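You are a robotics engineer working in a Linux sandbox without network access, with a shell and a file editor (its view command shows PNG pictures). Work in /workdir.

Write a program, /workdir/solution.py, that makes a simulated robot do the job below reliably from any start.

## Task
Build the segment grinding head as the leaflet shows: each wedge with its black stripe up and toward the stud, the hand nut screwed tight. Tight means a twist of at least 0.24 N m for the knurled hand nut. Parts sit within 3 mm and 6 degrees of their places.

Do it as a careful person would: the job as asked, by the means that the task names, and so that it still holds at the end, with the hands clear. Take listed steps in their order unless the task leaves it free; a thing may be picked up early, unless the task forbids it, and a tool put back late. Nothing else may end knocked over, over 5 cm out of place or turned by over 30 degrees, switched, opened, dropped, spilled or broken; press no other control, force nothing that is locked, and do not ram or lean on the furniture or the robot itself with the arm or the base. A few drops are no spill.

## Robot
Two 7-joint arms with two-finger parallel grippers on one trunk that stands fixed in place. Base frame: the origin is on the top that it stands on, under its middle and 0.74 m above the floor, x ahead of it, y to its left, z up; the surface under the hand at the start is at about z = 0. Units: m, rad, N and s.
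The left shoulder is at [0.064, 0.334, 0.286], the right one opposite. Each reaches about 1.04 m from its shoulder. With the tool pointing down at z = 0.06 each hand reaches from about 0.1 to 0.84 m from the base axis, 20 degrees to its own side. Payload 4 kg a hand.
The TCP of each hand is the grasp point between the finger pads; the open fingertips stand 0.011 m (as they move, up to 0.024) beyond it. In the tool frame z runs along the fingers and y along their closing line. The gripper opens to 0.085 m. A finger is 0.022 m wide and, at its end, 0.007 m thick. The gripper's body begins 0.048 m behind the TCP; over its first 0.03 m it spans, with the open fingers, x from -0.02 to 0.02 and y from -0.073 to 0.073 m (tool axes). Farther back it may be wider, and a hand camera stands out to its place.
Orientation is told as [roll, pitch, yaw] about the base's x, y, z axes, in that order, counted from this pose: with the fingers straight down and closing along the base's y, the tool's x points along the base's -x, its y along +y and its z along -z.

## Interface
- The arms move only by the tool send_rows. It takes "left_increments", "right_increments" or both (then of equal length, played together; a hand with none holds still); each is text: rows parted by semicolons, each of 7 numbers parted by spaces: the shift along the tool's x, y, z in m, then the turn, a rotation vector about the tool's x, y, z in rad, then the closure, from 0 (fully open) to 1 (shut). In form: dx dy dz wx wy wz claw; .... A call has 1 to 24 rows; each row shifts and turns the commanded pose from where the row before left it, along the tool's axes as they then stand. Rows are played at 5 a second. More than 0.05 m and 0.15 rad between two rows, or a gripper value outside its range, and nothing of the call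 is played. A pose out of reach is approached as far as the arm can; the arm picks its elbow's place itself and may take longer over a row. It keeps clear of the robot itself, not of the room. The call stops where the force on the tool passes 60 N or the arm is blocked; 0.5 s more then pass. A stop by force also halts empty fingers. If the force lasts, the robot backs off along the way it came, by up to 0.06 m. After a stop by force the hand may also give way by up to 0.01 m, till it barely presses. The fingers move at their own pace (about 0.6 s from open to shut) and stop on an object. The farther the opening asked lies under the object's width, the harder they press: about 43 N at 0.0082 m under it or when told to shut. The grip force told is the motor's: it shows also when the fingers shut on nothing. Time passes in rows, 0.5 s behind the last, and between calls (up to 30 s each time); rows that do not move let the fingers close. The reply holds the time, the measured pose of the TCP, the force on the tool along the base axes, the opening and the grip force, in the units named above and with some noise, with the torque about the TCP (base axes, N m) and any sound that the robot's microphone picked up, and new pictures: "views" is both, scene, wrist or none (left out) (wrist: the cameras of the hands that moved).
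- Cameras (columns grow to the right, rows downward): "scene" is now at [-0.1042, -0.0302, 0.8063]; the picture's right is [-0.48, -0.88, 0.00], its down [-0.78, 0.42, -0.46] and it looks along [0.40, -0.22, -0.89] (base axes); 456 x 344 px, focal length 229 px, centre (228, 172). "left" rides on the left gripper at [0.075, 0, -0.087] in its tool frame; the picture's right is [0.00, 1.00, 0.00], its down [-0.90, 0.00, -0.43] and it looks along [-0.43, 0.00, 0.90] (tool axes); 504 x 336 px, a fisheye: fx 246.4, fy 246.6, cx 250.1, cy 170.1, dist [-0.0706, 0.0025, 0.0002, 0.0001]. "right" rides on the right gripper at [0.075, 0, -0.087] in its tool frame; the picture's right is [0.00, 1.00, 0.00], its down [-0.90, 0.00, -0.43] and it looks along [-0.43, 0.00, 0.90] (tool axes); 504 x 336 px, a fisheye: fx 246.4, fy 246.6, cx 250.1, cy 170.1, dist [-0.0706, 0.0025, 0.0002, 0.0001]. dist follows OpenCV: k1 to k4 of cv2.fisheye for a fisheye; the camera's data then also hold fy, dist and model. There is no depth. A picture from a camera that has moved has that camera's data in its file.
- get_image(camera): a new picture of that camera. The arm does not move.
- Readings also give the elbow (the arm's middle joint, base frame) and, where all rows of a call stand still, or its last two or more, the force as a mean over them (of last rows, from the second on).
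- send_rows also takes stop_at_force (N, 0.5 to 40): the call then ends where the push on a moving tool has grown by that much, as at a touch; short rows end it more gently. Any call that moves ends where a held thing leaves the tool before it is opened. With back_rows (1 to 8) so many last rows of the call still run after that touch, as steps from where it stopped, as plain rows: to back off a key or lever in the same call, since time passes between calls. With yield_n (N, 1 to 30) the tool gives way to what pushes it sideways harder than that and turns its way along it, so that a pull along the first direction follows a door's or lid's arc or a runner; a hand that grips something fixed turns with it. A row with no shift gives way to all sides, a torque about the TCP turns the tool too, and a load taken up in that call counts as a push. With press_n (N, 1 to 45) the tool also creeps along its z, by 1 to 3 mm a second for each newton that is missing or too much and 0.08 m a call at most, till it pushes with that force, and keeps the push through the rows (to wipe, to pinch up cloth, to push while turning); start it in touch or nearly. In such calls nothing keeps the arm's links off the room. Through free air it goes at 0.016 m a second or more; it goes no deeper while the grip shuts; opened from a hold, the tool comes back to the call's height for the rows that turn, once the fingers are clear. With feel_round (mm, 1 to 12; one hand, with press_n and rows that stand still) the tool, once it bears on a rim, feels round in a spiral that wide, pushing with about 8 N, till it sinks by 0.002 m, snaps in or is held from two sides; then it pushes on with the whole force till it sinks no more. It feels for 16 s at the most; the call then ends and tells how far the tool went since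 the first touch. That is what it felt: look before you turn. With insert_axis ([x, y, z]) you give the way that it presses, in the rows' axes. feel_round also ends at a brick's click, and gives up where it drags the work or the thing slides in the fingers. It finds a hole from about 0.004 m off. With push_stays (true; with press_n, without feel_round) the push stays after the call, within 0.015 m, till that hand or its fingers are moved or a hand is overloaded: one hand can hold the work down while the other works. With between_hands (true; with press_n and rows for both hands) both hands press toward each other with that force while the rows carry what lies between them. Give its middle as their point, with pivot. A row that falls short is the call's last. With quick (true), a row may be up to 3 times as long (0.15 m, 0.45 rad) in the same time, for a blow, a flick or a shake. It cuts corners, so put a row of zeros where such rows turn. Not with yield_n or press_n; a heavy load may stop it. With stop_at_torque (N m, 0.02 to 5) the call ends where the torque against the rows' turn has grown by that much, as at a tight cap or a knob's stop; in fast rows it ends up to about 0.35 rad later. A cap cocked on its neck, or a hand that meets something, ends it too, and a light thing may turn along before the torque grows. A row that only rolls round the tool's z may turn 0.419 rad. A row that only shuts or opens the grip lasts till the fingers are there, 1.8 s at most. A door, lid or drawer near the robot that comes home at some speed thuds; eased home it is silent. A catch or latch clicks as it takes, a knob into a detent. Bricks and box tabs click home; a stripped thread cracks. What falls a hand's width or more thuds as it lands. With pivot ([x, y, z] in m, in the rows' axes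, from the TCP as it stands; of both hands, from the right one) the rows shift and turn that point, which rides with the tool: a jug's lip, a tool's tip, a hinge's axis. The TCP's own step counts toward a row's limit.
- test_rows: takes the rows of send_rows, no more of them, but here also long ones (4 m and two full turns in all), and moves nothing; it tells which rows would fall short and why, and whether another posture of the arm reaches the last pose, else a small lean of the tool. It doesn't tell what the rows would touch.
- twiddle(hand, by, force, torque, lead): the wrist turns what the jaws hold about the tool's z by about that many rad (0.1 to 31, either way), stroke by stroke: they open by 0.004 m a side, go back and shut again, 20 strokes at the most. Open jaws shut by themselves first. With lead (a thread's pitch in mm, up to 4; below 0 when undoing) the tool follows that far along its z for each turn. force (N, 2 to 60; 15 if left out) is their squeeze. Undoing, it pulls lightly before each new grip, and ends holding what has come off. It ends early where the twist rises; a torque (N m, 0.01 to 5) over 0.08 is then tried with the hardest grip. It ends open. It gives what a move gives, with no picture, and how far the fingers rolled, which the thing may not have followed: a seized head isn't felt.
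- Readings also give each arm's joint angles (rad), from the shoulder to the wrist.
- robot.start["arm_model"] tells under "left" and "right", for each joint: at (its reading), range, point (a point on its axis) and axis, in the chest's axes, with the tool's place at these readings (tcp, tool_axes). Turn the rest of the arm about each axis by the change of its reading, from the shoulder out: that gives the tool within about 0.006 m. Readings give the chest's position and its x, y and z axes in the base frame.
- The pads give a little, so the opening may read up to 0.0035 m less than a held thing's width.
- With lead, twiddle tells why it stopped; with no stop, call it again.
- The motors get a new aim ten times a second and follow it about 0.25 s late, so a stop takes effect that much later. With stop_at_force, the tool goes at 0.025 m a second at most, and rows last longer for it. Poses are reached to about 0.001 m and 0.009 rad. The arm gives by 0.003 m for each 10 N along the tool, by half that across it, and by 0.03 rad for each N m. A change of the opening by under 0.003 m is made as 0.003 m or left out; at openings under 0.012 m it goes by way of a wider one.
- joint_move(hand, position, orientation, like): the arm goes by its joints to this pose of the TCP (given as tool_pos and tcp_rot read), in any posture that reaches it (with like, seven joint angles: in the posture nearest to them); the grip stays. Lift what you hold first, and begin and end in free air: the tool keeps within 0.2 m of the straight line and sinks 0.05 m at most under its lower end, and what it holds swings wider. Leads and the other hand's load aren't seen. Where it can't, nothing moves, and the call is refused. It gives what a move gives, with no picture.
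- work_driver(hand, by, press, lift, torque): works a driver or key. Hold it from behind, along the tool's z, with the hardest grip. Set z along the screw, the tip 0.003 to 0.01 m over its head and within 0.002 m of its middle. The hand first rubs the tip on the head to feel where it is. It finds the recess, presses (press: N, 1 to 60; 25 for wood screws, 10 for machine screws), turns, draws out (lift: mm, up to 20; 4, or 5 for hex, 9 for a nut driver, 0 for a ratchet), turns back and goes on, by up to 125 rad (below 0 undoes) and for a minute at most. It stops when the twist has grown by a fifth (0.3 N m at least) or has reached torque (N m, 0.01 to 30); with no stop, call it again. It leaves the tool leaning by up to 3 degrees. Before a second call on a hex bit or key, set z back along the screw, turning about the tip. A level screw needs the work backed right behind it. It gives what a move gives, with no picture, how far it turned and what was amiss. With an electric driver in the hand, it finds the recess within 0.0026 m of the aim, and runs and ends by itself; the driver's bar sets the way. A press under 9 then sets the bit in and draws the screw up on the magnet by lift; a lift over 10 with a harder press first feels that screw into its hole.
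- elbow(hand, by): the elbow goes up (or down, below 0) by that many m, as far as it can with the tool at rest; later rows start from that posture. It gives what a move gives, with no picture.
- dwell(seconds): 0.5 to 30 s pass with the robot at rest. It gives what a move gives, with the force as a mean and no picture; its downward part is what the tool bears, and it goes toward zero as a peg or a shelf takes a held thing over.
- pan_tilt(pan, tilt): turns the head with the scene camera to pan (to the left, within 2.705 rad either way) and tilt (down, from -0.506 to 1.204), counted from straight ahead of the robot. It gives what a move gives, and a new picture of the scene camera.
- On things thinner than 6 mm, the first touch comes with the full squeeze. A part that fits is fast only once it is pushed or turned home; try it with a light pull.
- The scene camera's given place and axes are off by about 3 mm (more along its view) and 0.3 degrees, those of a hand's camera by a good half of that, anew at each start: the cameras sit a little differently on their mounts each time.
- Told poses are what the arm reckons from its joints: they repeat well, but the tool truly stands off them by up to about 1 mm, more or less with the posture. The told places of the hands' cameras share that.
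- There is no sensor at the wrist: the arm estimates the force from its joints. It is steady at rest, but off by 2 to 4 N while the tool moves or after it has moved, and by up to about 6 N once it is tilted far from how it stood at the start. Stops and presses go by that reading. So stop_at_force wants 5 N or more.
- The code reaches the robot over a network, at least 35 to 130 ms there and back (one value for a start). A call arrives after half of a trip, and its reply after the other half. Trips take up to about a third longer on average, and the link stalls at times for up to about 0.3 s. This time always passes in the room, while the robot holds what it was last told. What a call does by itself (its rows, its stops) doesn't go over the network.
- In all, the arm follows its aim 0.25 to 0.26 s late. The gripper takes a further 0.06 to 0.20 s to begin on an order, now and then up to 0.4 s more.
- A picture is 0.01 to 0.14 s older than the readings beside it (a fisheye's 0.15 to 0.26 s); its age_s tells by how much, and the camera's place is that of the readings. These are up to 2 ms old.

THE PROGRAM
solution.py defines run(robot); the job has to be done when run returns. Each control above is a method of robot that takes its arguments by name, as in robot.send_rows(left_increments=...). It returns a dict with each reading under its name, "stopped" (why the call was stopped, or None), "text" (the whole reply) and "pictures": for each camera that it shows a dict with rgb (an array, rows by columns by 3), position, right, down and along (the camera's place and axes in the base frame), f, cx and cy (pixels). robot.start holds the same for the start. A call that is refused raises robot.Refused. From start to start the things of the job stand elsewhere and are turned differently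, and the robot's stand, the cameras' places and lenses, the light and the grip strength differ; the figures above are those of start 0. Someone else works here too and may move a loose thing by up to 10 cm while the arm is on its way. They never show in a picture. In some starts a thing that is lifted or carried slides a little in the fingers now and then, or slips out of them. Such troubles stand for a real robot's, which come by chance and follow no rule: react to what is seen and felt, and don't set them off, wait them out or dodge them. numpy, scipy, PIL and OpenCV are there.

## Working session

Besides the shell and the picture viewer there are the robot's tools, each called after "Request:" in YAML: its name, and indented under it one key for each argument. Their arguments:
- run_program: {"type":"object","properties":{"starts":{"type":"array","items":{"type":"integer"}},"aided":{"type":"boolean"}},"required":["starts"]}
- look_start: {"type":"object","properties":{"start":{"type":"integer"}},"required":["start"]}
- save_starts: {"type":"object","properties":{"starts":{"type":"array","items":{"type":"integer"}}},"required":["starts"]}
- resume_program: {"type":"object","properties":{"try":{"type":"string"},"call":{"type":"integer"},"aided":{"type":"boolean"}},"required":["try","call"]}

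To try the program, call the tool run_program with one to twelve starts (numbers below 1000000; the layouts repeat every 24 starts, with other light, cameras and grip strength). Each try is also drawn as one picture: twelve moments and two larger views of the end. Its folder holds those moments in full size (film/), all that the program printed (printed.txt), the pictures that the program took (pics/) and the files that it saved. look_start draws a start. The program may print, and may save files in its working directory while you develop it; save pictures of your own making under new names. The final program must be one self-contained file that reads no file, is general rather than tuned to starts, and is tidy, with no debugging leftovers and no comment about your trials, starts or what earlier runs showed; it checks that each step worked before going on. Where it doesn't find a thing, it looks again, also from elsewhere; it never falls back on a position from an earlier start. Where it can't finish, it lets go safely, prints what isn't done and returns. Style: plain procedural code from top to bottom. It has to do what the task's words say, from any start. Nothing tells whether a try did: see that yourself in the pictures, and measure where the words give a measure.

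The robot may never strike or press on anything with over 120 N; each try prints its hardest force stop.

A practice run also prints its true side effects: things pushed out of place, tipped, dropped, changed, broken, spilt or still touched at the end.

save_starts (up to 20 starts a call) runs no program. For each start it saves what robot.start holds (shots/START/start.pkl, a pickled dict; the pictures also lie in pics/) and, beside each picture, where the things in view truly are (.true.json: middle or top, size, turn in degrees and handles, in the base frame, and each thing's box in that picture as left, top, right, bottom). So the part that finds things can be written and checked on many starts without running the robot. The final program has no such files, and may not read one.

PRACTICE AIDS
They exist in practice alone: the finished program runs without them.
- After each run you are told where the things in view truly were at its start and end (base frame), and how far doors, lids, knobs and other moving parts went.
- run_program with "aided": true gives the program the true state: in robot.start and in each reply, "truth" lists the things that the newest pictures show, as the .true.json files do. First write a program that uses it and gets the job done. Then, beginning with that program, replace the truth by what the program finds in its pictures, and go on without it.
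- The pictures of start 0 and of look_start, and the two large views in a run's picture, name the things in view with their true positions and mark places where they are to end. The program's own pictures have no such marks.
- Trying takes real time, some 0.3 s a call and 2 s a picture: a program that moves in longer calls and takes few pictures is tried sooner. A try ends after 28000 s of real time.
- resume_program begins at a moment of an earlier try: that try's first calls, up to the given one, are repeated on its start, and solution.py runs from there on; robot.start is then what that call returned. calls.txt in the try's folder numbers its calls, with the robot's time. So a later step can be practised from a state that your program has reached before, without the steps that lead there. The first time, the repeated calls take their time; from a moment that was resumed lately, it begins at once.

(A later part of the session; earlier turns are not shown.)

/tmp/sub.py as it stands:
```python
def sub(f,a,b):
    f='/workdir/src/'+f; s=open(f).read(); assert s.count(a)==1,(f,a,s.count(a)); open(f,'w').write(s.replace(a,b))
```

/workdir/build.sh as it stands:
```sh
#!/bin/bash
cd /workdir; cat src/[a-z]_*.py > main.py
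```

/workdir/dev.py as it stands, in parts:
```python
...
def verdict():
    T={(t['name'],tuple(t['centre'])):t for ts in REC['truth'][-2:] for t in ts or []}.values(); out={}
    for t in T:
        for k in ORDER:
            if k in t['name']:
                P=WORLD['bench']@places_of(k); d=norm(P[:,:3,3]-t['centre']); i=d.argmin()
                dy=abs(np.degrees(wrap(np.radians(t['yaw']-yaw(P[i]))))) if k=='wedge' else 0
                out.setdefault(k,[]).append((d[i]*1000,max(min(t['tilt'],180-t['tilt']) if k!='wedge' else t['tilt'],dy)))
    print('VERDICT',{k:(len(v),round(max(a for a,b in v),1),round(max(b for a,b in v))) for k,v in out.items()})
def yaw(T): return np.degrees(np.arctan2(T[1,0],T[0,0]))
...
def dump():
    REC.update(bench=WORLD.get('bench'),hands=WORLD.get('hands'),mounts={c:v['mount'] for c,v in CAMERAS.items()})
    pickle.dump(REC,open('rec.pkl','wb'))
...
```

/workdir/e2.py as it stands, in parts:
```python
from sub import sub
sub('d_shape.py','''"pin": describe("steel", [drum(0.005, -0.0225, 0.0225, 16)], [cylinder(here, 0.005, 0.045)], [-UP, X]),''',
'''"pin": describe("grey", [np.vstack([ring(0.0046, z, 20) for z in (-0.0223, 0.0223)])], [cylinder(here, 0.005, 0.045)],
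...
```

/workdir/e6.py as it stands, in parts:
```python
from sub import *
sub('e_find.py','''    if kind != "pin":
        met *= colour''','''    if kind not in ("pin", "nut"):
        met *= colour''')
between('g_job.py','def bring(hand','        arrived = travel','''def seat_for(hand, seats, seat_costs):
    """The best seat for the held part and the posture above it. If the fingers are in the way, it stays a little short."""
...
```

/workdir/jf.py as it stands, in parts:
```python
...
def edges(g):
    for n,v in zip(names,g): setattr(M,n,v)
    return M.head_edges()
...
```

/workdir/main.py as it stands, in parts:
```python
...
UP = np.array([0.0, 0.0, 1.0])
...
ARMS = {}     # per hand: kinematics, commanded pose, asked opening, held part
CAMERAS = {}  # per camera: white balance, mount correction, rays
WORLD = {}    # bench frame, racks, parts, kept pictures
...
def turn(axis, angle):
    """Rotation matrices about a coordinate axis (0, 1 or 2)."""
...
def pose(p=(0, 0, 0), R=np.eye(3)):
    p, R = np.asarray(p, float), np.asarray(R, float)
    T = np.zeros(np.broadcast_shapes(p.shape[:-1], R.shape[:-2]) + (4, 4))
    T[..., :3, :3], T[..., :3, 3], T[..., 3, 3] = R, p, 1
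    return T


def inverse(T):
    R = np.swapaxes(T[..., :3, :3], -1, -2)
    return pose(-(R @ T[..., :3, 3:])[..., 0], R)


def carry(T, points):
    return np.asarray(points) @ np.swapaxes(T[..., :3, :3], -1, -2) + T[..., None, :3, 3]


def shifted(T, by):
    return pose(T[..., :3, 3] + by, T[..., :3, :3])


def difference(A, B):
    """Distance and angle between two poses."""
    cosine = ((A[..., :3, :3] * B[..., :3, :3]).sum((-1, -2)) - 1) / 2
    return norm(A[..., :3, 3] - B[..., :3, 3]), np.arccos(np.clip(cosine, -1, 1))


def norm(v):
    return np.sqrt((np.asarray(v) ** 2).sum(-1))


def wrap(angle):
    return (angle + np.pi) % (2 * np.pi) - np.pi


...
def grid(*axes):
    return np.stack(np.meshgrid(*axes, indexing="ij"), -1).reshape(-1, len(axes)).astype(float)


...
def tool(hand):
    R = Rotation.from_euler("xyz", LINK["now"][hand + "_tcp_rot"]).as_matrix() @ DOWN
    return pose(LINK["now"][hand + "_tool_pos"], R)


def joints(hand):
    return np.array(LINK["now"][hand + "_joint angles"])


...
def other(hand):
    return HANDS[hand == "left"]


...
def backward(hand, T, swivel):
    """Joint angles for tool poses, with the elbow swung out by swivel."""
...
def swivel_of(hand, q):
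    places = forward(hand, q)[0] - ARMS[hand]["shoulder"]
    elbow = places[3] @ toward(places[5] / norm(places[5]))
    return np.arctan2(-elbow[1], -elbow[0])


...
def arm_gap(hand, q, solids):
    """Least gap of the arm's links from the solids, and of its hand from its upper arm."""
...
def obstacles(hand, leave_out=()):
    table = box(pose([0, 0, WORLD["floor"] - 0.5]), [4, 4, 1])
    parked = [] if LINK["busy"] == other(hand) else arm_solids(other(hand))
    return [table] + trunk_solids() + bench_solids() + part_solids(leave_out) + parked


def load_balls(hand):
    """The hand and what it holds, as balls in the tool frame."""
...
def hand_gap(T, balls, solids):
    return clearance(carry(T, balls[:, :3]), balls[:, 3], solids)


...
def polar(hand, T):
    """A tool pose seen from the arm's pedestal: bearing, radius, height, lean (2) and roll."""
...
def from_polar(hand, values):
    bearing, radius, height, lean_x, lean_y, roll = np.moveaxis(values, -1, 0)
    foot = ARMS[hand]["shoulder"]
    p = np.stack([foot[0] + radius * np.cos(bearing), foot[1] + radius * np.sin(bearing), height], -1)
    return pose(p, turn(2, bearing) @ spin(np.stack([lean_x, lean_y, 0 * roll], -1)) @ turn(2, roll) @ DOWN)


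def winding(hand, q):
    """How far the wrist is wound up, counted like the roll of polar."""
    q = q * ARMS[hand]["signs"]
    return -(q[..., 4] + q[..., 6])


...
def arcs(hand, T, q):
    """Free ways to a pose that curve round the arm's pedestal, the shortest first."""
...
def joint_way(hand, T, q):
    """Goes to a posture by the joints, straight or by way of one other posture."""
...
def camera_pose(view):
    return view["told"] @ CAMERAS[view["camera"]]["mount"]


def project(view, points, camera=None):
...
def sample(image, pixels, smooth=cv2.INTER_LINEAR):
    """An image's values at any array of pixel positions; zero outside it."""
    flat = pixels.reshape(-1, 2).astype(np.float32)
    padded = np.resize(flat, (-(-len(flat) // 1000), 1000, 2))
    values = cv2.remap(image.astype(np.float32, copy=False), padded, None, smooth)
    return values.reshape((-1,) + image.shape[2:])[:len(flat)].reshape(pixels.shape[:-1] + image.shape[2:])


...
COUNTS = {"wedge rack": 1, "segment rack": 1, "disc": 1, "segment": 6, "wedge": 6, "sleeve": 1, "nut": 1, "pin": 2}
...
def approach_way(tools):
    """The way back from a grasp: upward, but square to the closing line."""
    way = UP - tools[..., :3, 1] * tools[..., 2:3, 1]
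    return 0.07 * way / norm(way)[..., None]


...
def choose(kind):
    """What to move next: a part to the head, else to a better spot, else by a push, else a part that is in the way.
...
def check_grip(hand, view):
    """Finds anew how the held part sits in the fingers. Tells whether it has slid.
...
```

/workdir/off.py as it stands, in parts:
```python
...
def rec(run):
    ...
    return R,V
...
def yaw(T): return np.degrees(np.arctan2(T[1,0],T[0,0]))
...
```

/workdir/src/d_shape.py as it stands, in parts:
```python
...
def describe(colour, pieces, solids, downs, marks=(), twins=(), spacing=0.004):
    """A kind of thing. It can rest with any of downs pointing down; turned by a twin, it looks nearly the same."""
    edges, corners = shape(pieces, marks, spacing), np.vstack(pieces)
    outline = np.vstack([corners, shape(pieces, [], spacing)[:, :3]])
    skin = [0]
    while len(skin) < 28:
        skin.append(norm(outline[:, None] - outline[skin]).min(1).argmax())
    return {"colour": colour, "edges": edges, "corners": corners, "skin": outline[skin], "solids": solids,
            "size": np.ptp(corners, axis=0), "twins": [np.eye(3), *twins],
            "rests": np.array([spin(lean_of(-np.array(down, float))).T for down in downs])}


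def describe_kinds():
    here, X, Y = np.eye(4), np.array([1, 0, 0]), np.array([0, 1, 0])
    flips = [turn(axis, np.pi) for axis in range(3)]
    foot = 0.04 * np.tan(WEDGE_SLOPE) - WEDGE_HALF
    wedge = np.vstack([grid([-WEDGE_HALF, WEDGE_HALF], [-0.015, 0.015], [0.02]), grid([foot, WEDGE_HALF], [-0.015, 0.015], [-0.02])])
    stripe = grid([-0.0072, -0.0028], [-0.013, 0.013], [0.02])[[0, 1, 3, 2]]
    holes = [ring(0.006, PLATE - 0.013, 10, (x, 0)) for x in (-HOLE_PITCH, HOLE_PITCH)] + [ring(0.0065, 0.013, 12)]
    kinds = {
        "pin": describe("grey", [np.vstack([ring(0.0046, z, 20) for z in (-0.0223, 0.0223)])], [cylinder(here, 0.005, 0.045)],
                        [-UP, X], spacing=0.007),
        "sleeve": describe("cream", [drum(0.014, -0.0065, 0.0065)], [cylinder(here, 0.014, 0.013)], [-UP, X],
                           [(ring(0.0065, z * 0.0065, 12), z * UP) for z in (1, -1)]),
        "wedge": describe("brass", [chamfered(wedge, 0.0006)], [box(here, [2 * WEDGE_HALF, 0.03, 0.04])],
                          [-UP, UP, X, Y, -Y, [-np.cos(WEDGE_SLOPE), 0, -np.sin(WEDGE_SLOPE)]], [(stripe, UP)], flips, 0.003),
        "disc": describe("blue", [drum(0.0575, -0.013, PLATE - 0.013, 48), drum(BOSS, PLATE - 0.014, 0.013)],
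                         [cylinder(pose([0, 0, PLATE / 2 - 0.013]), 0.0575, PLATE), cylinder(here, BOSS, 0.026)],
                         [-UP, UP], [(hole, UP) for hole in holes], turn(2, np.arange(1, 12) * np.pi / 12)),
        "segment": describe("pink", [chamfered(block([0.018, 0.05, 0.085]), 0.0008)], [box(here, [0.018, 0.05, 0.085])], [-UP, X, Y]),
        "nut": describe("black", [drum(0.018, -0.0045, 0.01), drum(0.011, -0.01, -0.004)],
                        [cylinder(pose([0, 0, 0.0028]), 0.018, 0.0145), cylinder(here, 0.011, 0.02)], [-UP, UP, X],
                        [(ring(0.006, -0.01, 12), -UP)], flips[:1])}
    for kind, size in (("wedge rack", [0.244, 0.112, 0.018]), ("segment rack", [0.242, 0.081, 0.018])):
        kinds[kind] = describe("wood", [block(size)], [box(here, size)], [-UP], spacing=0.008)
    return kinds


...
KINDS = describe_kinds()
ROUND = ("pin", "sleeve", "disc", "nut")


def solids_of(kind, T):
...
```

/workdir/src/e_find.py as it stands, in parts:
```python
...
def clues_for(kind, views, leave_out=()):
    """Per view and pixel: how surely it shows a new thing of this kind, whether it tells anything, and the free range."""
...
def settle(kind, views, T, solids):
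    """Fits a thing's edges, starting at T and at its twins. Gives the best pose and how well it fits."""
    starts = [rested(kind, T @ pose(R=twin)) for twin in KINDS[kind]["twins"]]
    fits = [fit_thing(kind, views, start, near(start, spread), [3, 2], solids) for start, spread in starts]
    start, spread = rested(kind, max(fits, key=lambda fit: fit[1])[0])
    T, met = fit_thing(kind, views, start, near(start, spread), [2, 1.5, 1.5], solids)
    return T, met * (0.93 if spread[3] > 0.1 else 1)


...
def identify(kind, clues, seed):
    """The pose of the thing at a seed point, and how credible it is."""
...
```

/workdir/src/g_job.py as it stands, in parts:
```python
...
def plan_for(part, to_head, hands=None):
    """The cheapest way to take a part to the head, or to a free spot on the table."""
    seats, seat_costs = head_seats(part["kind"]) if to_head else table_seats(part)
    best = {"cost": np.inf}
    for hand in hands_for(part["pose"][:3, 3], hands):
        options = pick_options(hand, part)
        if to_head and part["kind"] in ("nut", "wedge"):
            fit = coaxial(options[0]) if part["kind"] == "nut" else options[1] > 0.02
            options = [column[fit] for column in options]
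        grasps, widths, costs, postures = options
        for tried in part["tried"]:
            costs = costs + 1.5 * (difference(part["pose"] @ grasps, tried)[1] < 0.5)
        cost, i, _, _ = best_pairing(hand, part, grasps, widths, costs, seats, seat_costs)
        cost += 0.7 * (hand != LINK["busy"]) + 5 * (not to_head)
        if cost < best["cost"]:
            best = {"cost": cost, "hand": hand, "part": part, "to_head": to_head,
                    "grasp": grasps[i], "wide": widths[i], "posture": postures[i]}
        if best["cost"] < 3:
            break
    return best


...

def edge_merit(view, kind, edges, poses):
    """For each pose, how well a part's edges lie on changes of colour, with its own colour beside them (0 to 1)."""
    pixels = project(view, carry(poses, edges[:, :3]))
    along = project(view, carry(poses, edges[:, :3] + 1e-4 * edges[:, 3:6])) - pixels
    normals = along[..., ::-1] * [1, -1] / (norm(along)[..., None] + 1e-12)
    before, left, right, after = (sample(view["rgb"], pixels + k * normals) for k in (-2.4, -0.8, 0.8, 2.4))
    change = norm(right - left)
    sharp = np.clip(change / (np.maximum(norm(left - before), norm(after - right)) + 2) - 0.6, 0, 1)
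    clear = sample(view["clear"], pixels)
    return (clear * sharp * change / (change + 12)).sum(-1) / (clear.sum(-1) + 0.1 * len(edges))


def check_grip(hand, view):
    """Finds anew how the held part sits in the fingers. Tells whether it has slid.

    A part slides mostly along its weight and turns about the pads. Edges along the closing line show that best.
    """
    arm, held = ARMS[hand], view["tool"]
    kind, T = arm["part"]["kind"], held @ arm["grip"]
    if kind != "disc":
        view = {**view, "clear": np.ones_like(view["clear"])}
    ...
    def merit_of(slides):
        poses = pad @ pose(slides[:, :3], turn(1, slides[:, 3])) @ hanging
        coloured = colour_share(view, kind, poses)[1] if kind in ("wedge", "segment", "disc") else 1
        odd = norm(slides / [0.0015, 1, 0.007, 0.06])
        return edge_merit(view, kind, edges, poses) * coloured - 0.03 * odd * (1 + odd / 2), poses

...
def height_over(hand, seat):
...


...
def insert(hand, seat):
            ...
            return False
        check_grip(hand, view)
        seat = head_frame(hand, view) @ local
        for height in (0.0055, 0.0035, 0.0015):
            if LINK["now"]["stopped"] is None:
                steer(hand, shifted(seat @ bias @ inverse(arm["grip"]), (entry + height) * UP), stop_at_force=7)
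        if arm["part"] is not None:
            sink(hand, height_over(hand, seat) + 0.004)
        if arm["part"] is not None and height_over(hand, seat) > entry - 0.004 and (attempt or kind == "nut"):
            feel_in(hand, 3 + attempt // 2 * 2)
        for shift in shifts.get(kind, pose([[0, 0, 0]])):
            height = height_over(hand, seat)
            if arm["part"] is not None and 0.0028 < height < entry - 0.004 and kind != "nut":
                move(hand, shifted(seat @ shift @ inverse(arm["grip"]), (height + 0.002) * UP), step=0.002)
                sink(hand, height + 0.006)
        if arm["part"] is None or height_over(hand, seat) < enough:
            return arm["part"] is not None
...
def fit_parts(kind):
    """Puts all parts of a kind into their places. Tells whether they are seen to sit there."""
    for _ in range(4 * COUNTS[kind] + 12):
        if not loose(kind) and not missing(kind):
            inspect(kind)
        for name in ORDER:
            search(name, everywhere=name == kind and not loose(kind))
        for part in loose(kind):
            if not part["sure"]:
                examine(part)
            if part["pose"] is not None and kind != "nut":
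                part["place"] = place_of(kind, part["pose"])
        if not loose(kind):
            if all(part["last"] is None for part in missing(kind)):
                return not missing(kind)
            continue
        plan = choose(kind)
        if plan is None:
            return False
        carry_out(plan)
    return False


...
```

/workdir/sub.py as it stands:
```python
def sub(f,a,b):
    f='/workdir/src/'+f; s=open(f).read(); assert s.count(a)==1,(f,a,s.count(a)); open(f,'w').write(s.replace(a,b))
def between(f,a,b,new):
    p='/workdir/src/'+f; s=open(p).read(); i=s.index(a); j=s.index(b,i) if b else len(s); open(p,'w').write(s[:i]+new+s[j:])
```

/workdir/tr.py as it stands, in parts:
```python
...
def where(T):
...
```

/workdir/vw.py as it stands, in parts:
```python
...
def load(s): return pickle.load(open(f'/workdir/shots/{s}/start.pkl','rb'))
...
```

View /workdir/view/a.png

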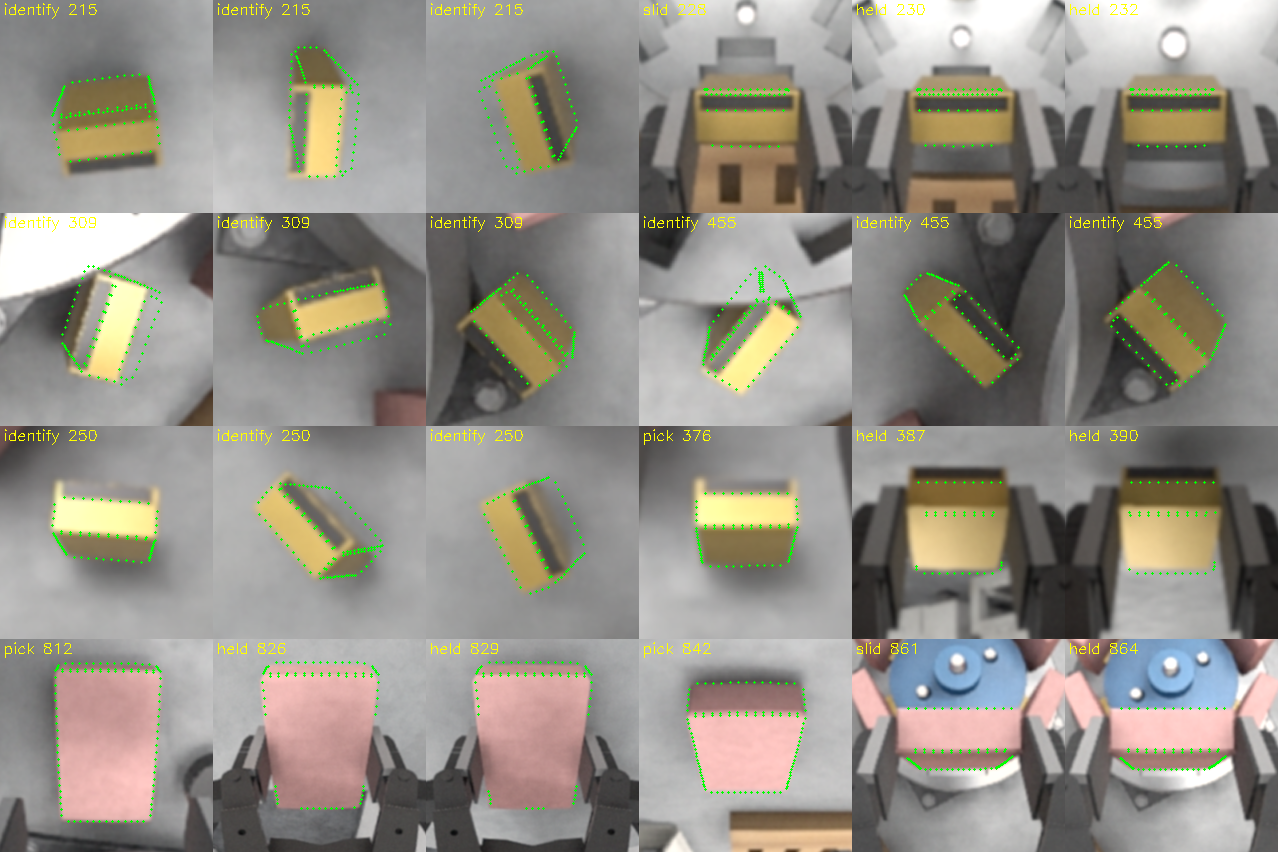

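```bash
cd /workdir; cat > t18.py <<'EOF'
"replays the examine calls and grip checks of recorded runs"
from off import *
NAMES=dict(pin='drive pin',sleeve='nylon sleeve',wedge='brass wedge',disc='clamp disc',segment='grinding segment',nut='hand nut')
def load_run(run):
    R,V=rec(run); WORLD['mirages']=[]; return R,V
def true_at(R,i,kind,p):
    ts=[t for T in R['truth'][max(0,i-3):i+1] for t in T or [] if NAMES[kind] in t['name']]
    return min(ts,key=lambda t:norm(t['centre']-p)) if ts else None
def examines(run):
    R,V=load_run(run); groups={}
    for k in R.get('kept',[]):
        if k['tag']=='identify': groups.setdefault(k['now']['clock'],[]).append(k)
    for c,g in groups.items():
        k=g[0]; WORLD.update(parts=k['parts'],bench=k['bench']); idx=sorted({x['view']['index'] for x in g}); views=[V[i] for i in idx]
        t=true_at(R,idx[-1]-2,k['kind'],k['T'][:3,3])
        if t is None or norm(V[idx[0]]['told'][:3,3]-k['T'][:3,3])>.33: continue
        T,s=identify(k['kind'],clues_for(k['kind'],views),k['T'][:3,3])
        print(run,c,k['kind'],'%.2f'%s,*(() if T is None else (((t['centre']-T[:3,3])*1000).round(1),'tilt',t['tilt'],round(np.degrees(np.arccos(T[2,2]))),'dyaw',round(np.degrees(wrap(np.radians(t['yaw']-yaw(T))))))))
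def grips(run,out):
    R,V=load_run(run)
    for k in R.get('kept',[]):
        if k['tag'] in('held','slid') and k['true']:
            v=V[k['view']['index']]; h=v['camera']; c=np.array(min(k['true'],key=lambda t:norm(t[0]-k['T0'][:3,3]))[0])
            if norm(c-k['T0'][:3,3])>.02: continue
            ARMS[h].update(part={'kind':k['kind']},grip=inverse(v['tool'])@k['T0'],wide=k['wide']); s=check_grip(h,v); T=v['tool']@ARMS[h]['grip']
            e0,e1=c-k['T0'][:3,3],c-T[:3,3]
            out.append((run,k['now']['clock'],k['kind'],k['wide'],s,e0*1000,e1*1000,np.degrees(difference(T,k['T0'])[1])))
if __name__=='__main__':
    runs=[r.split('/')[1] for p in sys.argv[2:] for r in sorted(glob.glob(f'runs/{p}*/rec.pkl'))]
    if sys.argv[1]=='e':
        for r in runs: examines(r)
    else:
        out=[]
        for r in runs: grips(r,out)
        good=bad=miss=0
        for run,c,kind,w,s,e0,e1,a in out:
            wrong=s and (norm(e1)>2.2 and norm(e1)>norm(e0)-.5 or a>3 and norm(e0)<2); missed=not s and norm(e0)>2.8
            good+=s and not wrong; bad+=wrong; miss+=missed
            if wrong or missed: print(run,c,kind,round(w*1000),'WRONG' if wrong else 'missed',e0.round(1),e1.round(1),round(a,1))
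        print(len(out),'checks; good',good,'wrong',bad,'missed',miss)
EOF
python t18.py g 014 017 018 > view/p1.txt 2>&1 &
cat > e7.py <<'EOF'
from sub import *
sub('d_shape.py','"twins": [np.eye(3), *twins]','"twins": [np.eye(4), *twins]')
sub('d_shape.py','''    flips = [turn(axis, np.pi) for axis in range(3)]
''','''    flips = pose(R=np.array([turn(axis, np.pi) for axis in range(3)]))
    past_stripe = [flip @ pose([-0.0035, 0, 0]) for flip in (here, *flips)]
''')
sub('d_shape.py','[(stripe, UP)], flips, 0.003)','[(stripe, UP)],\n                          [*flips, *past_stripe], 0.003)')
sub('d_shape.py','turn(2, np.arange(1, 12) * np.pi / 12))','pose(R=turn(2, np.arange(1, 12) * np.pi / 12)))')
sub('d_shape.py','turned by a twin','moved by a twin')
sub('e_find.py','T @ pose(R=twin)','T @ twin')
EOF
sleep 5; python e7.py; ./build.sh; python t18.py e 017 018; wait; cat view/p1.txt
```

```text
017_start8 194.4 sleeve 0.58 [0.2 0.6 2.1] tilt 0 0 dyaw -86
017_start8 568.8 segment 0.65 [-0.2 -0.   0. ] tilt 90 90 dyaw 3
018_start10 214.6 wedge 0.39 [ 0.2 -0.6 -0. ] tilt 0 0 dyaw 1
018_start10 309.1 wedge 0.56 [1.1 0.7 0. ] tilt 0 0 dyaw -1
018_start10 584.6 segment 0.54 [-0.2  1.4  0.5] tilt 0 0 dyaw 180
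018_start17 309.1 wedge 0.46 [-0.2 -0.7  0. ] tilt 0 0 dyaw 0
018_start17 455.0 wedge 0.46 [-0.  -0.8 -0. ] tilt 0 0 dyaw 0
018_start18 168.6 sleeve 0.65 [ 0.2 -0.1  0.2] tilt 50 49 dyaw -82
018_start4 249.7 wedge 0.34 [ 1.2 -0.9 -0. ] tilt 0 0 dyaw 0
018_start4 413.3 wedge 0.49 [-0.1 -0.5 -0.4] tilt 83 83 dyaw 0
014_start4 256.6 wedge 30 missed [ 0.8  0.3 -3.3] [ 0.8  0.3 -3.3] 0.0
014_start4 269.1 wedge 30 missed [ 0.7 -0.2 -2.9] [ 0.7 -0.2 -2.9] 0.0
014_start4 456.9 wedge 14 WRONG [-1.6 -2.9 -0.5] [-2.5 -3.9  4.2] 0.7
014_start4 480.4 wedge 14 missed [-1.2 -2.4  2.6] [-1.2 -2.4  2.6] 0.0
014_start4 506.0 wedge 14 missed [-1.1 -1.4  3.1] [-1.1 -1.4  3.1] 0.0
014_start4 507.9 wedge 14 missed [-1.1 -1.1  3.2] [-1.1 -1.1  3.2] 0.0
014_start4 519.8 wedge 14 missed [-2.3 -3.1  3.4] [-2.3 -3.1  3.4] 0.0
014_start4 531.6 wedge 14 missed [-2.9 -3.4  3.4] [-2.9 -3.4  3.4] 0.0
014_start4 543.2 wedge 14 missed [-2.6 -4.8  3.9] [-2.6 -4.8  3.9] 0.0
014_start4 556.2 wedge 14 missed [-4.1 -5.8  4.6] [-4.1 -5.8  4.6] 0.0
014_start4 558.2 wedge 14 missed [-3.3 -6.2  4.2] [-3.3 -6.2  4.2] 0.0
014_start4 569.9 wedge 14 missed [-4.2 -6.4  4.1] [-4.2 -6.4  4.1] 0.0
014_start4 581.4 wedge 14 missed [-3.4 -6.1  4.2] [-3.4 -6.1  4.2] 0.0
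014_start4 593.2 wedge 14 missed [-3.6 -6.1  4.1] [-3.6 -6.1  4.1] 0.0
014_start4 607.4 wedge 14 missed [-6.5  0.5  4.7] [-6.5  0.5  4.7] 0.0
014_start4 610.3 wedge 14 missed [-6.3  0.3  4.7] [-6.3  0.3  4.7] 0.0
014_start4 802.6 segment 18 missed [ 0.7 -0.1 -5.1] [ 0.7 -0.1 -5.1] 0.0
014_start4 855.0 segment 18 WRONG [ 2.3 -4.4 -4. ] [ 3.  -5.6  5. ] 1.1
014_start4 882.4 segment 18 WRONG [ 3.4 -5.2 -3.5] [ 2.6 -3.7  6.2] 3.7
014_start4 884.5 segment 18 WRONG [ 3.2 -5.3 -3.3] [ 3.9 -6.4  6. ] 0.9
014_start4 890.6 segment 18 WRONG [ 3.  -5.5 -3.1] [ 2.3 -4.3  6.5] 3.0
014_start4 913.9 segment 18 WRONG [ 3.5 -4.9 -2.8] [ 3.7 -5.2  5.3] 0.2
014_start4 937.6 segment 18 WRONG [ 2.4 -3.8 -2.2] [ 3.9 -6.4  5.5] 3.7
014_start4 964.6 segment 18 WRONG [ 3.5 -4.2 -1.5] [ 3.2 -3.7  6.1] 1.6
014_start4 966.5 segment 18 WRONG [ 3.6 -3.5 -1.3] [ 4.2 -4.6  6. ] 0.9
014_start4 972.9 segment 18 WRONG [ 3.6 -3.6 -1.6] [ 3.1 -2.7  5.4] 2.3
014_start4 996.3 segment 18 WRONG [ 3.2 -4.1 -1.5] [ 2.9 -3.5  5.7] 1.1
014_start4 1019.5 segment 18 WRONG [ 2.9 -5.8 -0.4] [ 2.7 -5.2  6. ] 1.6
014_start4 1048.6 segment 18 WRONG [ 5.8  1.3 -0.2] [5.3 1.3 3.1] 0.5
014_start4 1051.5 segment 18 WRONG [ 6.   1.3 -0.4] [6.6 1.3 2.6] 1.6
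014_start4 1153.6 segment 50 missed [ 0.2  0.8 -3.6] [ 0.2  0.8 -3.6] 0.0
017_start0 422.5 segment 18 WRONG [ 0.9  0.5 -0.6] [-0.3  2.6 -1.8] 2.8
017_start0 539.4 segment 18 WRONG [-0.8 -1.2  0.4] [-0.4 -0.4 -2.5] 0.5
017_start8 120.3 pin 10 WRONG [ 0.  -1.2  0.5] [ 0.  -1.2 -3.1] 0.5
017_start8 143.5 pin 10 missed [-0.7 -1.3 -2.9] [-0.7 -1.3 -2.9] 0.0
017_start8 451.1 segment 50 WRONG [ 0.1 -1.2  0.1] [ 0.2 -1.2 -3.7] 0.0
017_start8 453.0 segment 50 missed [ 0.3 -1.1 -4.2] [ 0.3 -1.1 -4.2] 0.0
017_start8 512.1 segment 50 missed [-0.9  0.4 -5. ] [-0.9  0.4 -5. ] 0.0
018_start10 110.3 pin 10 WRONG [ 0.6  0.1 -0.5] [ 0.6  0.2 -3.1] 0.0
018_start10 112.3 pin 10 missed [ 0.8  0.2 -3. ] [ 0.8  0.2 -3. ] 0.0
018_start10 114.3 pin 10 missed [ 1.  -0.7 -3.2] [ 1.  -0.7 -3.2] 0.0
018_start10 227.5 wedge 30 WRONG [0.7 0.9 0.3] [ 0.7  3.1 -3.8] 8.0
018_start10 229.7 wedge 30 missed [ 0.9  3.3 -2.9] [ 0.9  3.3 -2.9] 0.0
018_start10 231.8 wedge 30 missed [ 0.9  3.9 -3.2] [ 0.9  3.9 -3.2] 0.0
018_start10 238.6 wedge 30 missed [ 0.8  3.6 -3. ] [ 0.8  3.6 -3. ] 0.0
018_start10 257.8 wedge 30 missed [ 0.3  1.3 -2.9] [ 0.3  1.3 -2.9] 0.0
018_start10 277.6 wedge 30 missed [ 2.   0.4 -3.2] [ 2.   0.4 -3.2] 0.0
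018_start10 280.9 wedge 30 missed [ 1.7  0.  -2.5] [ 1.7  0.  -2.5] 0.0
018_start17 861.2 segment 50 WRONG [ 0.7  0.6 -0.7] [1.2 0.3 5.6] 0.2
018_start17 863.9 segment 50 missed [ 1.1 -0.6  5.5] [ 1.1 -0.6  5.5] 0.0
018_start17 865.8 segment 50 missed [1.2 0.2 5.3] [1.2 0.2 5.3] 0.0
018_start4 387.4 wedge 30 missed [ 0.1 -1.1 -3.6] [ 0.1 -1.1 -3.6] 0.0
018_start4 390.3 wedge 30 missed [ 0.4 -1.1 -4.2] [ 0.4 -1.1 -4.2] 0.0
359 checks; good 49 wrong 21 missed 32
```

```bash
cd /workdir; cat > t19.py <<'EOF'
"regression of check_grip on cached cases"
from t18 import *
import os
def cases(run):
    f=f'view/grips_{run}.pkl'
    if os.path.exists(f): return pickle.load(open(f,'rb'))
    R,V=load_run(run); out=[]; grip=None; n=0
    for k in R.get('kept',[]):
        if k['tag']=='pick': grip=None; n=0
        if k['tag'] in('held','slid'):
            v=V[k['view']['index']]; n+=1
            if grip is None: grip=inverse(v['tool'])@k['T0']
            if not k['true'] or n>3: continue
            T0=v['tool']@grip; t=min(k['true'],key=lambda t:norm(t[0]-T0[:3,3]))
            if norm(t[0]-T0[:3,3])<.02:
                c=KINDS[k['kind']]['colour']
                out.append(dict(run=run,clock=k['now']['clock'],kind=k['kind'],wide=k['wide'],grip=grip,true=t,mount=CAMERAS[v['camera']]['mount'],view={**{a:b for a,b in v.items() if a not in('raw','colours')},'colours':{c:v['colours'][c]}}))
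    pickle.dump(out,open(f,'wb')); return out
def test(pats,quiet=False):
    good=bad=miss=n=0
    for run in [r.split('/')[1] for p in pats for r in sorted(glob.glob(f'runs/{p}*/rec.pkl'))]:
        for k in cases(run):
            v=k['view']; h=v['camera']; CAMERAS[h]={'mount':k['mount']}; ARMS[h]=dict(part={'kind':k['kind']},grip=k['grip'],wide=k['wide'])
            s=M.check_grip(h,v); T0=v['tool']@k['grip']; T=v['tool']@ARMS[h]['grip']; c=np.array(k['true'][0])
            e0,e1=(c-T0[:3,3])*1000,(c-T[:3,3])*1000; tilt=lambda T:np.degrees(np.arccos(min(1,abs(T[2,2])))); tt=min(k['true'][2],180-k['true'][2])
            wrong=s and (norm(e1)>2.5 or abs(tilt(T)-tt)>3); missed=not s and norm(e0)>3
            n+=1; good+=s and not wrong; bad+=wrong; miss+=missed
            if (wrong or missed) and not quiet: print(run,k['clock'],k['kind'],round(k['wide']*1000),'WRONG' if wrong else 'missed',e0.round(1),e1.round(1),'tilt %.0f %.0f true %d'%(tilt(T0),tilt(T),tt))
    print(n,'checks; good',good,'wrong',bad,'missed',miss)
if __name__=='__main__': test(sys.argv[1:])
EOF
python t19.py 014 017 018 | tail -1
cat > e8.py <<'EOF'
from sub import *
between('g_job.py','def edge_merit','def check_grip','''def edge_merit(view, kind, edges, poses):
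    """For each pose, how well a part's edges lie on changes of colour, with none of its colour outside them (0 to 1)."""
    pixels = project(view, carry(poses, edges[:, :3]))
    along = project(view, carry(poses, edges[:, :3] + 1e-4 * edges[:, 3:6])) - pixels
    normals = along[..., ::-1] * [1, -1] / (norm(along)[..., None] + 1e-12)
    normals *= np.sign((normals * (pixels - project(view, poses[:, None, :3, 3]))).sum(-1))[..., None]
    before, left, right, after = (sample(view["rgb"], pixels + k * normals) for k in (-2.4, -0.8, 0.8, 2.4))
    change = norm(right - left)
    merit = np.clip(change / (np.maximum(norm(left - before), norm(after - right)) + 2) - 0.6, 0, 1) * change / (change + 12)
    if kind in COLOURFUL:
        sight = carry(inverse(poses), camera_pose(view)[None, :3, 3]) - edges[:, :3]
        outline = (edges[:, 6:9] * sight).sum(-1) * (edges[:, 9:] * sight).sum(-1) < 0
        merit -= outline * sample(view["colours"][KINDS[kind]["colour"]], pixels + 2.4 * normals)
    clear = sample(view["clear"], pixels)
    return (clear * merit).sum(-1) / (clear.sum(-1) + 0.1 * len(edges))


''')
sub('g_job.py','if kind in ("wedge", "segment", "disc") else 1','if kind in COLOURFUL else 1')
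sub('d_shape.py','''ROUND = ("pin", "sleeve", "disc", "nut")
''','''ROUND = ("pin", "sleeve", "disc", "nut")
COLOURFUL = ("wedge", "disc", "segment")
''')
sub('g_job.py','height_over(hand, seat) > entry - 0.004 and (attempt','height_over(hand, seat) > entry - 0.008 and (attempt')
EOF
python e8.py; ./build.sh; python t19.py 014 017 018
```

```text
297 checks; good 26 wrong 16 missed 5
014_start4 802.6 segment 18 missed [ 0.6 -0.1 -5.1] [ 0.6 -0.1 -5.1] tilt 0 0 true 3
014_start4 808.7 segment 18 WRONG [ 1.   0.1 -5.5] [-0.   1.9  1.7] tilt 0 4 true 2
014_start4 1109.8 segment 50 missed [ 0.9 -0.7 -4. ] [ 0.9 -0.7 -4. ] tilt 0 0 true 0
014_start4 1325.5 segment 18 WRONG [ 1.1  1.4 -5.9] [ 2.6 -1.1 -0.7] tilt 0 4 true 2
017_start0 422.5 segment 18 WRONG [-0.   2.  -0.4] [-0.5  2.9 -2.5] tilt 2 4 true 2
017_start0 508.2 segment 50 WRONG [ 0.7 -0.   0.4] [ 0.9  0.1 -3.2] tilt 0 1 true 0
017_start0 539.4 segment 18 WRONG [-0.8 -1.2  0.4] [-0.4 -0.4 -2.5] tilt 0 0 true 0
017_start0 541.5 segment 18 WRONG [-0.4 -1.   0.5] [-0.2 -0.5 -2.7] tilt 1 0 true 1
017_start8 120.3 pin 10 WRONG [ 0.  -1.2  0.5] [ 0.  -1.2 -3.1] tilt 0 0 true 0
017_start8 143.5 pin 10 missed [-0.7 -1.3 -2.9] [-0.7 -1.3 -2.9] tilt 0 0 true 0
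017_start8 451.1 segment 50 WRONG [ 0.1 -1.2  0.1] [ 0.2 -1.2 -3.7] tilt 0 0 true 0
018_start10 110.3 pin 10 WRONG [ 0.6  0.1 -0.5] [ 0.6  0.2 -3.1] tilt 0 0 true 0
018_start10 114.3 pin 10 WRONG [ 1.  -0.8 -0.6] [ 0.8 -1.2 -4.7] tilt 0 0 true 0
018_start17 624.5 disc 38 WRONG [-0.8  1.   0.1] [-1.6  1.8 -3.5] tilt 0 1 true 0
018_start17 861.2 segment 50 WRONG [ 0.7  0.6 -0.7] [1.2 0.3 5.6] tilt 0 0 true 0
018_start17 863.9 segment 50 WRONG [ 0.6 -0.3 -0.7] [ 0.8 -0.4  3.4] tilt 0 0 true 0
018_start17 865.8 segment 50 WRONG [ 0.7  0.5 -0.9] [1.2 0.2 5.3] tilt 0 0 true 0
018_start18 364.4 wedge 14 WRONG [ 0.1  1.2 -1.8] [-0.   0.5 -0.2] tilt 0 5 true 1
018_start18 366.3 wedge 14 WRONG [ 1.   1.1 -1.9] [ 0.7 -0.1  3.9] tilt 5 6 true 4
018_start18 370.0 wedge 14 WRONG [ 0.8  0.6 -2.5] [0.3 0.6 5. ] tilt 4 2 true 4
018_start4 387.4 wedge 30 missed [ 0.1 -1.1 -3.6] [ 0.1 -1.1 -3.6] tilt 90 90 true 82
018_start4 390.3 wedge 30 missed [ 0.4 -1.1 -4.2] [ 0.4 -1.1 -4.2] tilt 90 90 true 82
297 checks; good 27 wrong 17 missed 5
```

```bash
cd /workdir; cat > e9.py <<'EOF'
from sub import *
between('g_job.py','    merit = merit_of(slides)[0]','    if slid:','''    merit = merit_of(slides)[0]
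    slides = np.vstack([grid([-0.001, 0, 0.001], [0], [0], [0]), slides[np.argsort(-merit)[:12]]])
    merit, poses = merit_of(np.concatenate([slide + fine for slide in slides]))
    off, turned = difference(poses[merit.argmax()], T)
    slid = merit.max() > 1.15 * merit[:3 * len(fine)].max() + 0.03 and (off > 0.0022 or turned > 0.035)
''')
EOF
python e9.py; sed -i 's|odd = norm(slides / \[0.0015, 1, 0.007, 0.06\])|odd = norm(slides / [0.003, 1, np.inf, 0.06] + np.outer(slides[:, 2] / np.where(slides[:, 2] > 0, 0.007, 0.004), [0, 0, 1, 0]))|' src/g_job.py; ./build.sh; python t19.py 014 017 018
```

```text
014_start4 254.6 wedge 30 missed [ 1.2 -0.3 -3.4] [ 1.2 -0.3 -3.4] tilt 0 0 true 1
014_start4 800.8 segment 18 missed [ 0.8 -0.1 -4.8] [ 0.8 -0.1 -4.8] tilt 0 0 true 3
014_start4 802.6 segment 18 missed [ 0.6 -0.1 -5.1] [ 0.6 -0.1 -5.1] tilt 0 0 true 3
014_start4 808.7 segment 18 WRONG [ 1.   0.1 -5.5] [-0.   1.9  1.7] tilt 0 4 true 2
014_start4 1109.8 segment 50 missed [ 0.9 -0.7 -4. ] [ 0.9 -0.7 -4. ] tilt 0 0 true 0
014_start4 1325.5 segment 18 WRONG [ 1.1  1.4 -5.9] [ 2.6 -1.1 -0.7] tilt 0 4 true 2
017_start0 422.5 segment 18 WRONG [-0.   2.  -0.4] [-0.6  3.1 -2.4] tilt 2 2 true 2
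017_start0 539.4 segment 18 WRONG [-0.8 -1.2  0.4] [-0.4 -0.5 -3.4] tilt 0 1 true 0
017_start8 143.5 pin 10 missed [-0.7 -1.3 -2.9] [-0.7 -1.3 -2.9] tilt 0 0 true 0
017_start8 451.1 segment 50 WRONG [ 0.1 -1.2  0.1] [ 0.2 -0.8 -3. ] tilt 0 0 true 0
018_start17 861.2 segment 50 WRONG [ 0.7  0.6 -0.7] [1.2 0.3 5.3] tilt 0 0 true 0
018_start17 863.9 segment 50 WRONG [ 0.6 -0.3 -0.7] [ 1.1 -0.6  6.2] tilt 0 0 true 0
018_start17 865.8 segment 50 WRONG [ 0.7  0.5 -0.9] [1.2 0.2 5.3] tilt 0 0 true 0
018_start18 364.4 wedge 14 WRONG [ 0.1  1.2 -1.8] [-0.   0.5 -0.2] tilt 0 5 true 1
018_start18 366.3 wedge 14 WRONG [ 1.   1.1 -1.9] [ 0.8 -0.3  2.7] tilt 5 5 true 4
018_start18 370.0 wedge 14 WRONG [ 0.8  0.6 -2.5] [ 0.4 -0.8  2.5] tilt 4 5 true 4
018_start4 387.4 wedge 30 WRONG [ 0.1 -1.1 -3.6] [ 1.2 -0.1 -1.3] tilt 90 90 true 82
018_start4 390.3 wedge 30 WRONG [ 0.4 -1.1 -4.2] [ 1.5 -0.  -1.8] tilt 90 90 true 82
297 checks; good 23 wrong 13 missed 5
```

```bash
cd /workdir; python - <<'EOF'
from sub import *
sub('g_job.py','''odd = norm(slides / [0.003, 1, np.inf, 0.06] + np.outer(slides[:, 2] / np.where(slides[:, 2] > 0, 0.007, 0.004), [0, 0, 1, 0]))''','''odd = norm((slides - [0, 0, 0.001, 0]) / [0.003, 1, 0.006, 0.06])''')
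EOF
./build.sh; python t19.py 014 017 018 | tail -1; grep -a -A4 "plan sleeve" runs/017_start8/printed.txt | cut -c1-140; cat > t20.py <<'EOF'
from t19 import *
for run in [r.split('/')[1] for r in sorted(glob.glob('runs/01[478]*/rec.pkl'))]:
    last=None
    for k in cases(run):
        v=k['view']; T0=v['tool']@k['grip']; e=(np.array(k['true'][0])-T0[:3,3])*1000
        if norm(e)>2.8 and (last is None or not np.allclose(last,k['grip'])): print(run,k['clock'],k['kind'],round(k['wide']*1000),'world',e.round(1),'tool',(e@v['tool'][:3,:3]).round(1),k['true'][2]); last=k['grip']
EOF
python t20.py
```

```text
297 checks; good 23 wrong 15 missed 5
[ 160.5 #130] plan sleeve right head cost 1.4 [148.2 -28.2   6.5] up [-0.  0.  1.] w 28 tilt 0
[ 163.3 #134]   confirm 0.69 [-0.5 -0.2  0. ] TRUE off [0.  0.2 0.5] tilt 0 (mine 0)
[ 171.8 #142]   SLID [ 0.3 -0.  -5.5] -0.69 TRUE off [-0.  -0.5 -0.8] tilt 0 (mine 0)
[ 171.8 #142]   DELIVER FAILED held
[ 171.8 #142]   set down
014_start4 254.6 wedge 30 world [ 1.2 -0.3 -3.4] tool [-0.3  1.2  3.4] 1
014_start4 678.7 disc 38 world [ 1.1 -0.4 -2.9] tool [ 0.1 -1.2  2.9] 0
014_start4 800.8 segment 18 world [ 0.8 -0.1 -4.8] tool [-2.8  0.6  3.9] 3
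014_start4 1109.8 segment 50 world [ 0.9 -0.7 -4. ] tool [1.1 0.2 4. ] 0
014_start4 1325.5 segment 18 world [ 1.1  1.4 -5.9] tool [3.5 1.7 4.8] 178
017_start8 143.5 pin 10 world [-0.7 -1.3 -2.9] tool [-1.4 -0.3  2.9] 0
017_start8 171.8 sleeve 28 world [ 0.2 -0.3  4.7] tool [-0.1  0.3 -4.7] 0
017_start8 368.5 disc 38 world [ -0.1   0.4 -11. ] tool [-0.3  0.2 11. ] 0
017_start8 512.1 segment 50 world [-0.9  0.4 -5. ] tool [-1.   0.1  5. ] 0
018_start4 387.4 wedge 30 world [ 0.1 -1.1 -3.6] tool [1.1 0.9 3.5] 98
018_start4 554.3 segment 50 world [ 0.2 -0.1 -3.7] tool [ 1.  -0.2  3.5] 1
```

```bash
cd /workdir; cat > t21.py <<'EOF'
"replays a travel failure"
from t18 import *
run,clock,kind=sys.argv[1],float(sys.argv[2]),sys.argv[3]
R,V=load_run(run); ks=[k for k in R['kept'] if k['now']['clock']<=clock]; k=ks[-1]; nxt=[x for x in R['kept'] if x['now']['clock']>clock][0]
WORLD.update(parts=nxt['parts'],bench=k['bench']); LINK['now']=k['now']; h=k['view']['camera']; LINK['busy']=h
for x in HANDS: ARMS[x]['aim']=tool(x)
for p in WORLD['parts']: p['tried']=[]
plan=choose(kind); h=plan['hand']; T=plan['part']['pose']@plan['grasp']; T=shifted(T,approach_way(T)); q=plan['posture']; ARMS[h]['opening']=plan['wide']+SLACK
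print(h,LINK['busy'],plan['cost'],'now',joints(h),'goal',q,polar(h,tool(h)),polar(h,T),sep='\n')
S=obstacles(h); print('gaps',hand_gap(T,load_balls(h),S),arm_gap(h,q,S),hand_gap(tool(h),load_balls(h),S),arm_gap(h,joints(h),S), [round(float(arm_gap(h,q,[s])),3) for s in S if arm_gap(h,q,[s])<.03],[round(float(hand_gap(T,load_balls(h),[s])),3) for s in S if hand_gap(T,load_balls(h),[s])<.03])
print('arcs',len(list(arcs(h,T,q))))
M.swing_joints=lambda h,T,q:print('swing',q) or True
print(joint_way(h,T,q))
EOF
python t21.py 018_start17 774.7 segment; python t21.py 017_start0 517.4 segment
```

```text
left
left
4.0890380507809345
now
[ 0.773  0.192 -0.136  2.192  0.042  0.764 -2.51 ]
goal
[ 2.712  0.692  0.479  2.268  0.285  0.861 -2.63 ]
[-0.892  0.293  0.162  0.003  0.004 -0.677]
[-1.658  0.201  0.095  0.766  0.175 -1.347]
gaps 0.027601372539954424 0.05 0.022770349641686685 0.05 [] [0.028]
arcs 0
False
right
right
2.3242149037885294
now
[ 0.251  0.178  0.332  2.183 -0.082  0.792 -2.485]
goal
[ 2.011  0.111 -0.     2.311  0.082  0.975 -2.932]
[-0.03   0.297  0.168  0.001  0.003  0.554]
[ 1.901  0.177  0.169 -0.096  0.244  0.375]
gaps 0.03663417777209804 0.021132217929744027 0.023986774246364095 0.05 [0.021] []
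arcs 0
swing [ 1.596 -0.544 -0.04   2.419 -0.201  0.77  -2.709]
swing [ 2.011  0.111 -0.     2.311  0.082  0.975 -2.932]
True
```

```bash
cd /workdir; cat >> t21.py <<'EOF'
now=joints(h); a,b=polar(h,ARMS[h]['aim']),polar(h,T); wound=winding(h,q)-winding(h,now); b[5]=a[5]+wound+wrap(b[5]-a[5]-wound)
share=np.linspace(0,1,41)[:,None]; swivel=swivel_of(h,now)+share[:,0]*(swivel_of(h,q)-swivel_of(h,now)); balls=load_balls(h)
for out,up in grid([0,.07],[0,.04,.09,.16,.25]):
    values=a+share*(b-a)+np.sin(np.pi*share)**.7*[0,out,up,0,0,0]; P=from_polar(h,values); A=backward(h,P,swivel); g=hand_gap(P,balls,S); ga=arm_gap(h,A,S)
    i=g.argmin(); print(out,up,'bend %.2f'%A[3:-3,3].max(),'hand %.3f at %d'%(g.min(),i),int(np.argmin([hand_gap(P[i],balls,[s]) for s in S])),len(S),'arm %.3f'%ga.min())
print(polar(other(h),tool(other(h))))
EOF
python t21.py 018_start17 774.7 segment | tail -11
```

```text
0.0 0.0 bend 2.29 hand -0.021 at 25 3 41 arm -0.041
0.0 0.04 bend 2.27 hand -0.020 at 26 3 41 arm -0.041
0.0 0.09 bend 2.26 hand -0.019 at 26 3 41 arm -0.040
0.0 0.16 bend 2.24 hand -0.017 at 27 3 41 arm -0.038
0.0 0.25 bend 2.20 hand -0.015 at 28 3 41 arm -0.032
0.07 0.0 bend 2.21 hand -0.065 at 30 3 41 arm -0.071
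0.07 0.04 bend 2.21 hand -0.065 at 30 3 41 arm -0.074
0.07 0.09 bend 2.19 hand -0.065 at 30 3 41 arm -0.077
0.07 0.16 bend 2.17 hand -0.065 at 30 3 41 arm -0.077
0.07 0.25 bend 2.14 hand -0.058 at 31 3 41 arm -0.077
[-1.789  0.281  0.361 -0.    -0.002  1.494]
```

```bash
cd /workdir; python - <<'EOF'
from sub import *
sub('g_job.py','costs = costs + 1.5 * (difference(part["pose"] @ grasps, tried)[1] < 0.5)','costs = costs + 2.5 * (difference(part["pose"] @ grasps, tried)[1] < 0.7)')
sub('g_job.py','range(4 * COUNTS[kind] + 12)','range(4 * COUNTS[kind] + 20)')
s=open('dev.py').read().replace("round(max(a for a,b in v),1)","round(float(max(a for a,b in v)),1)"); open('dev.py','w').write(s)
EOF
./build.sh; cat > endv.py <<'EOF'
"the last two hand pictures of runs, cropped round the head"
import sys,glob,cv2,numpy as np
ims=[]
for p in sys.argv[1:]:
    for d in sorted(glob.glob(f'runs/{p}*/')):
        fs=sorted([f for f in glob.glob(d+'pics/*.png') if 'scene' not in f],key=lambda f:int(f.split('/')[-1].split('_')[0]))[-2:]
        for f in fs:
            im=cv2.resize(cv2.imread(f)[5:245,130:370],(320,320),interpolation=cv2.INTER_CUBIC); cv2.putText(im,d[5:-1],(3,14),0,.5,(0,255,255),1); ims.append(im)
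while len(ims)%4: ims.append(ims[0]*0)
cv2.imwrite('view/a.png',np.vstack([np.hstack(ims[i:i+4]) for i in range(0,len(ims),4)]))
EOF
python endv.py 018_start17 018_start4
```

```text
(no output)
```

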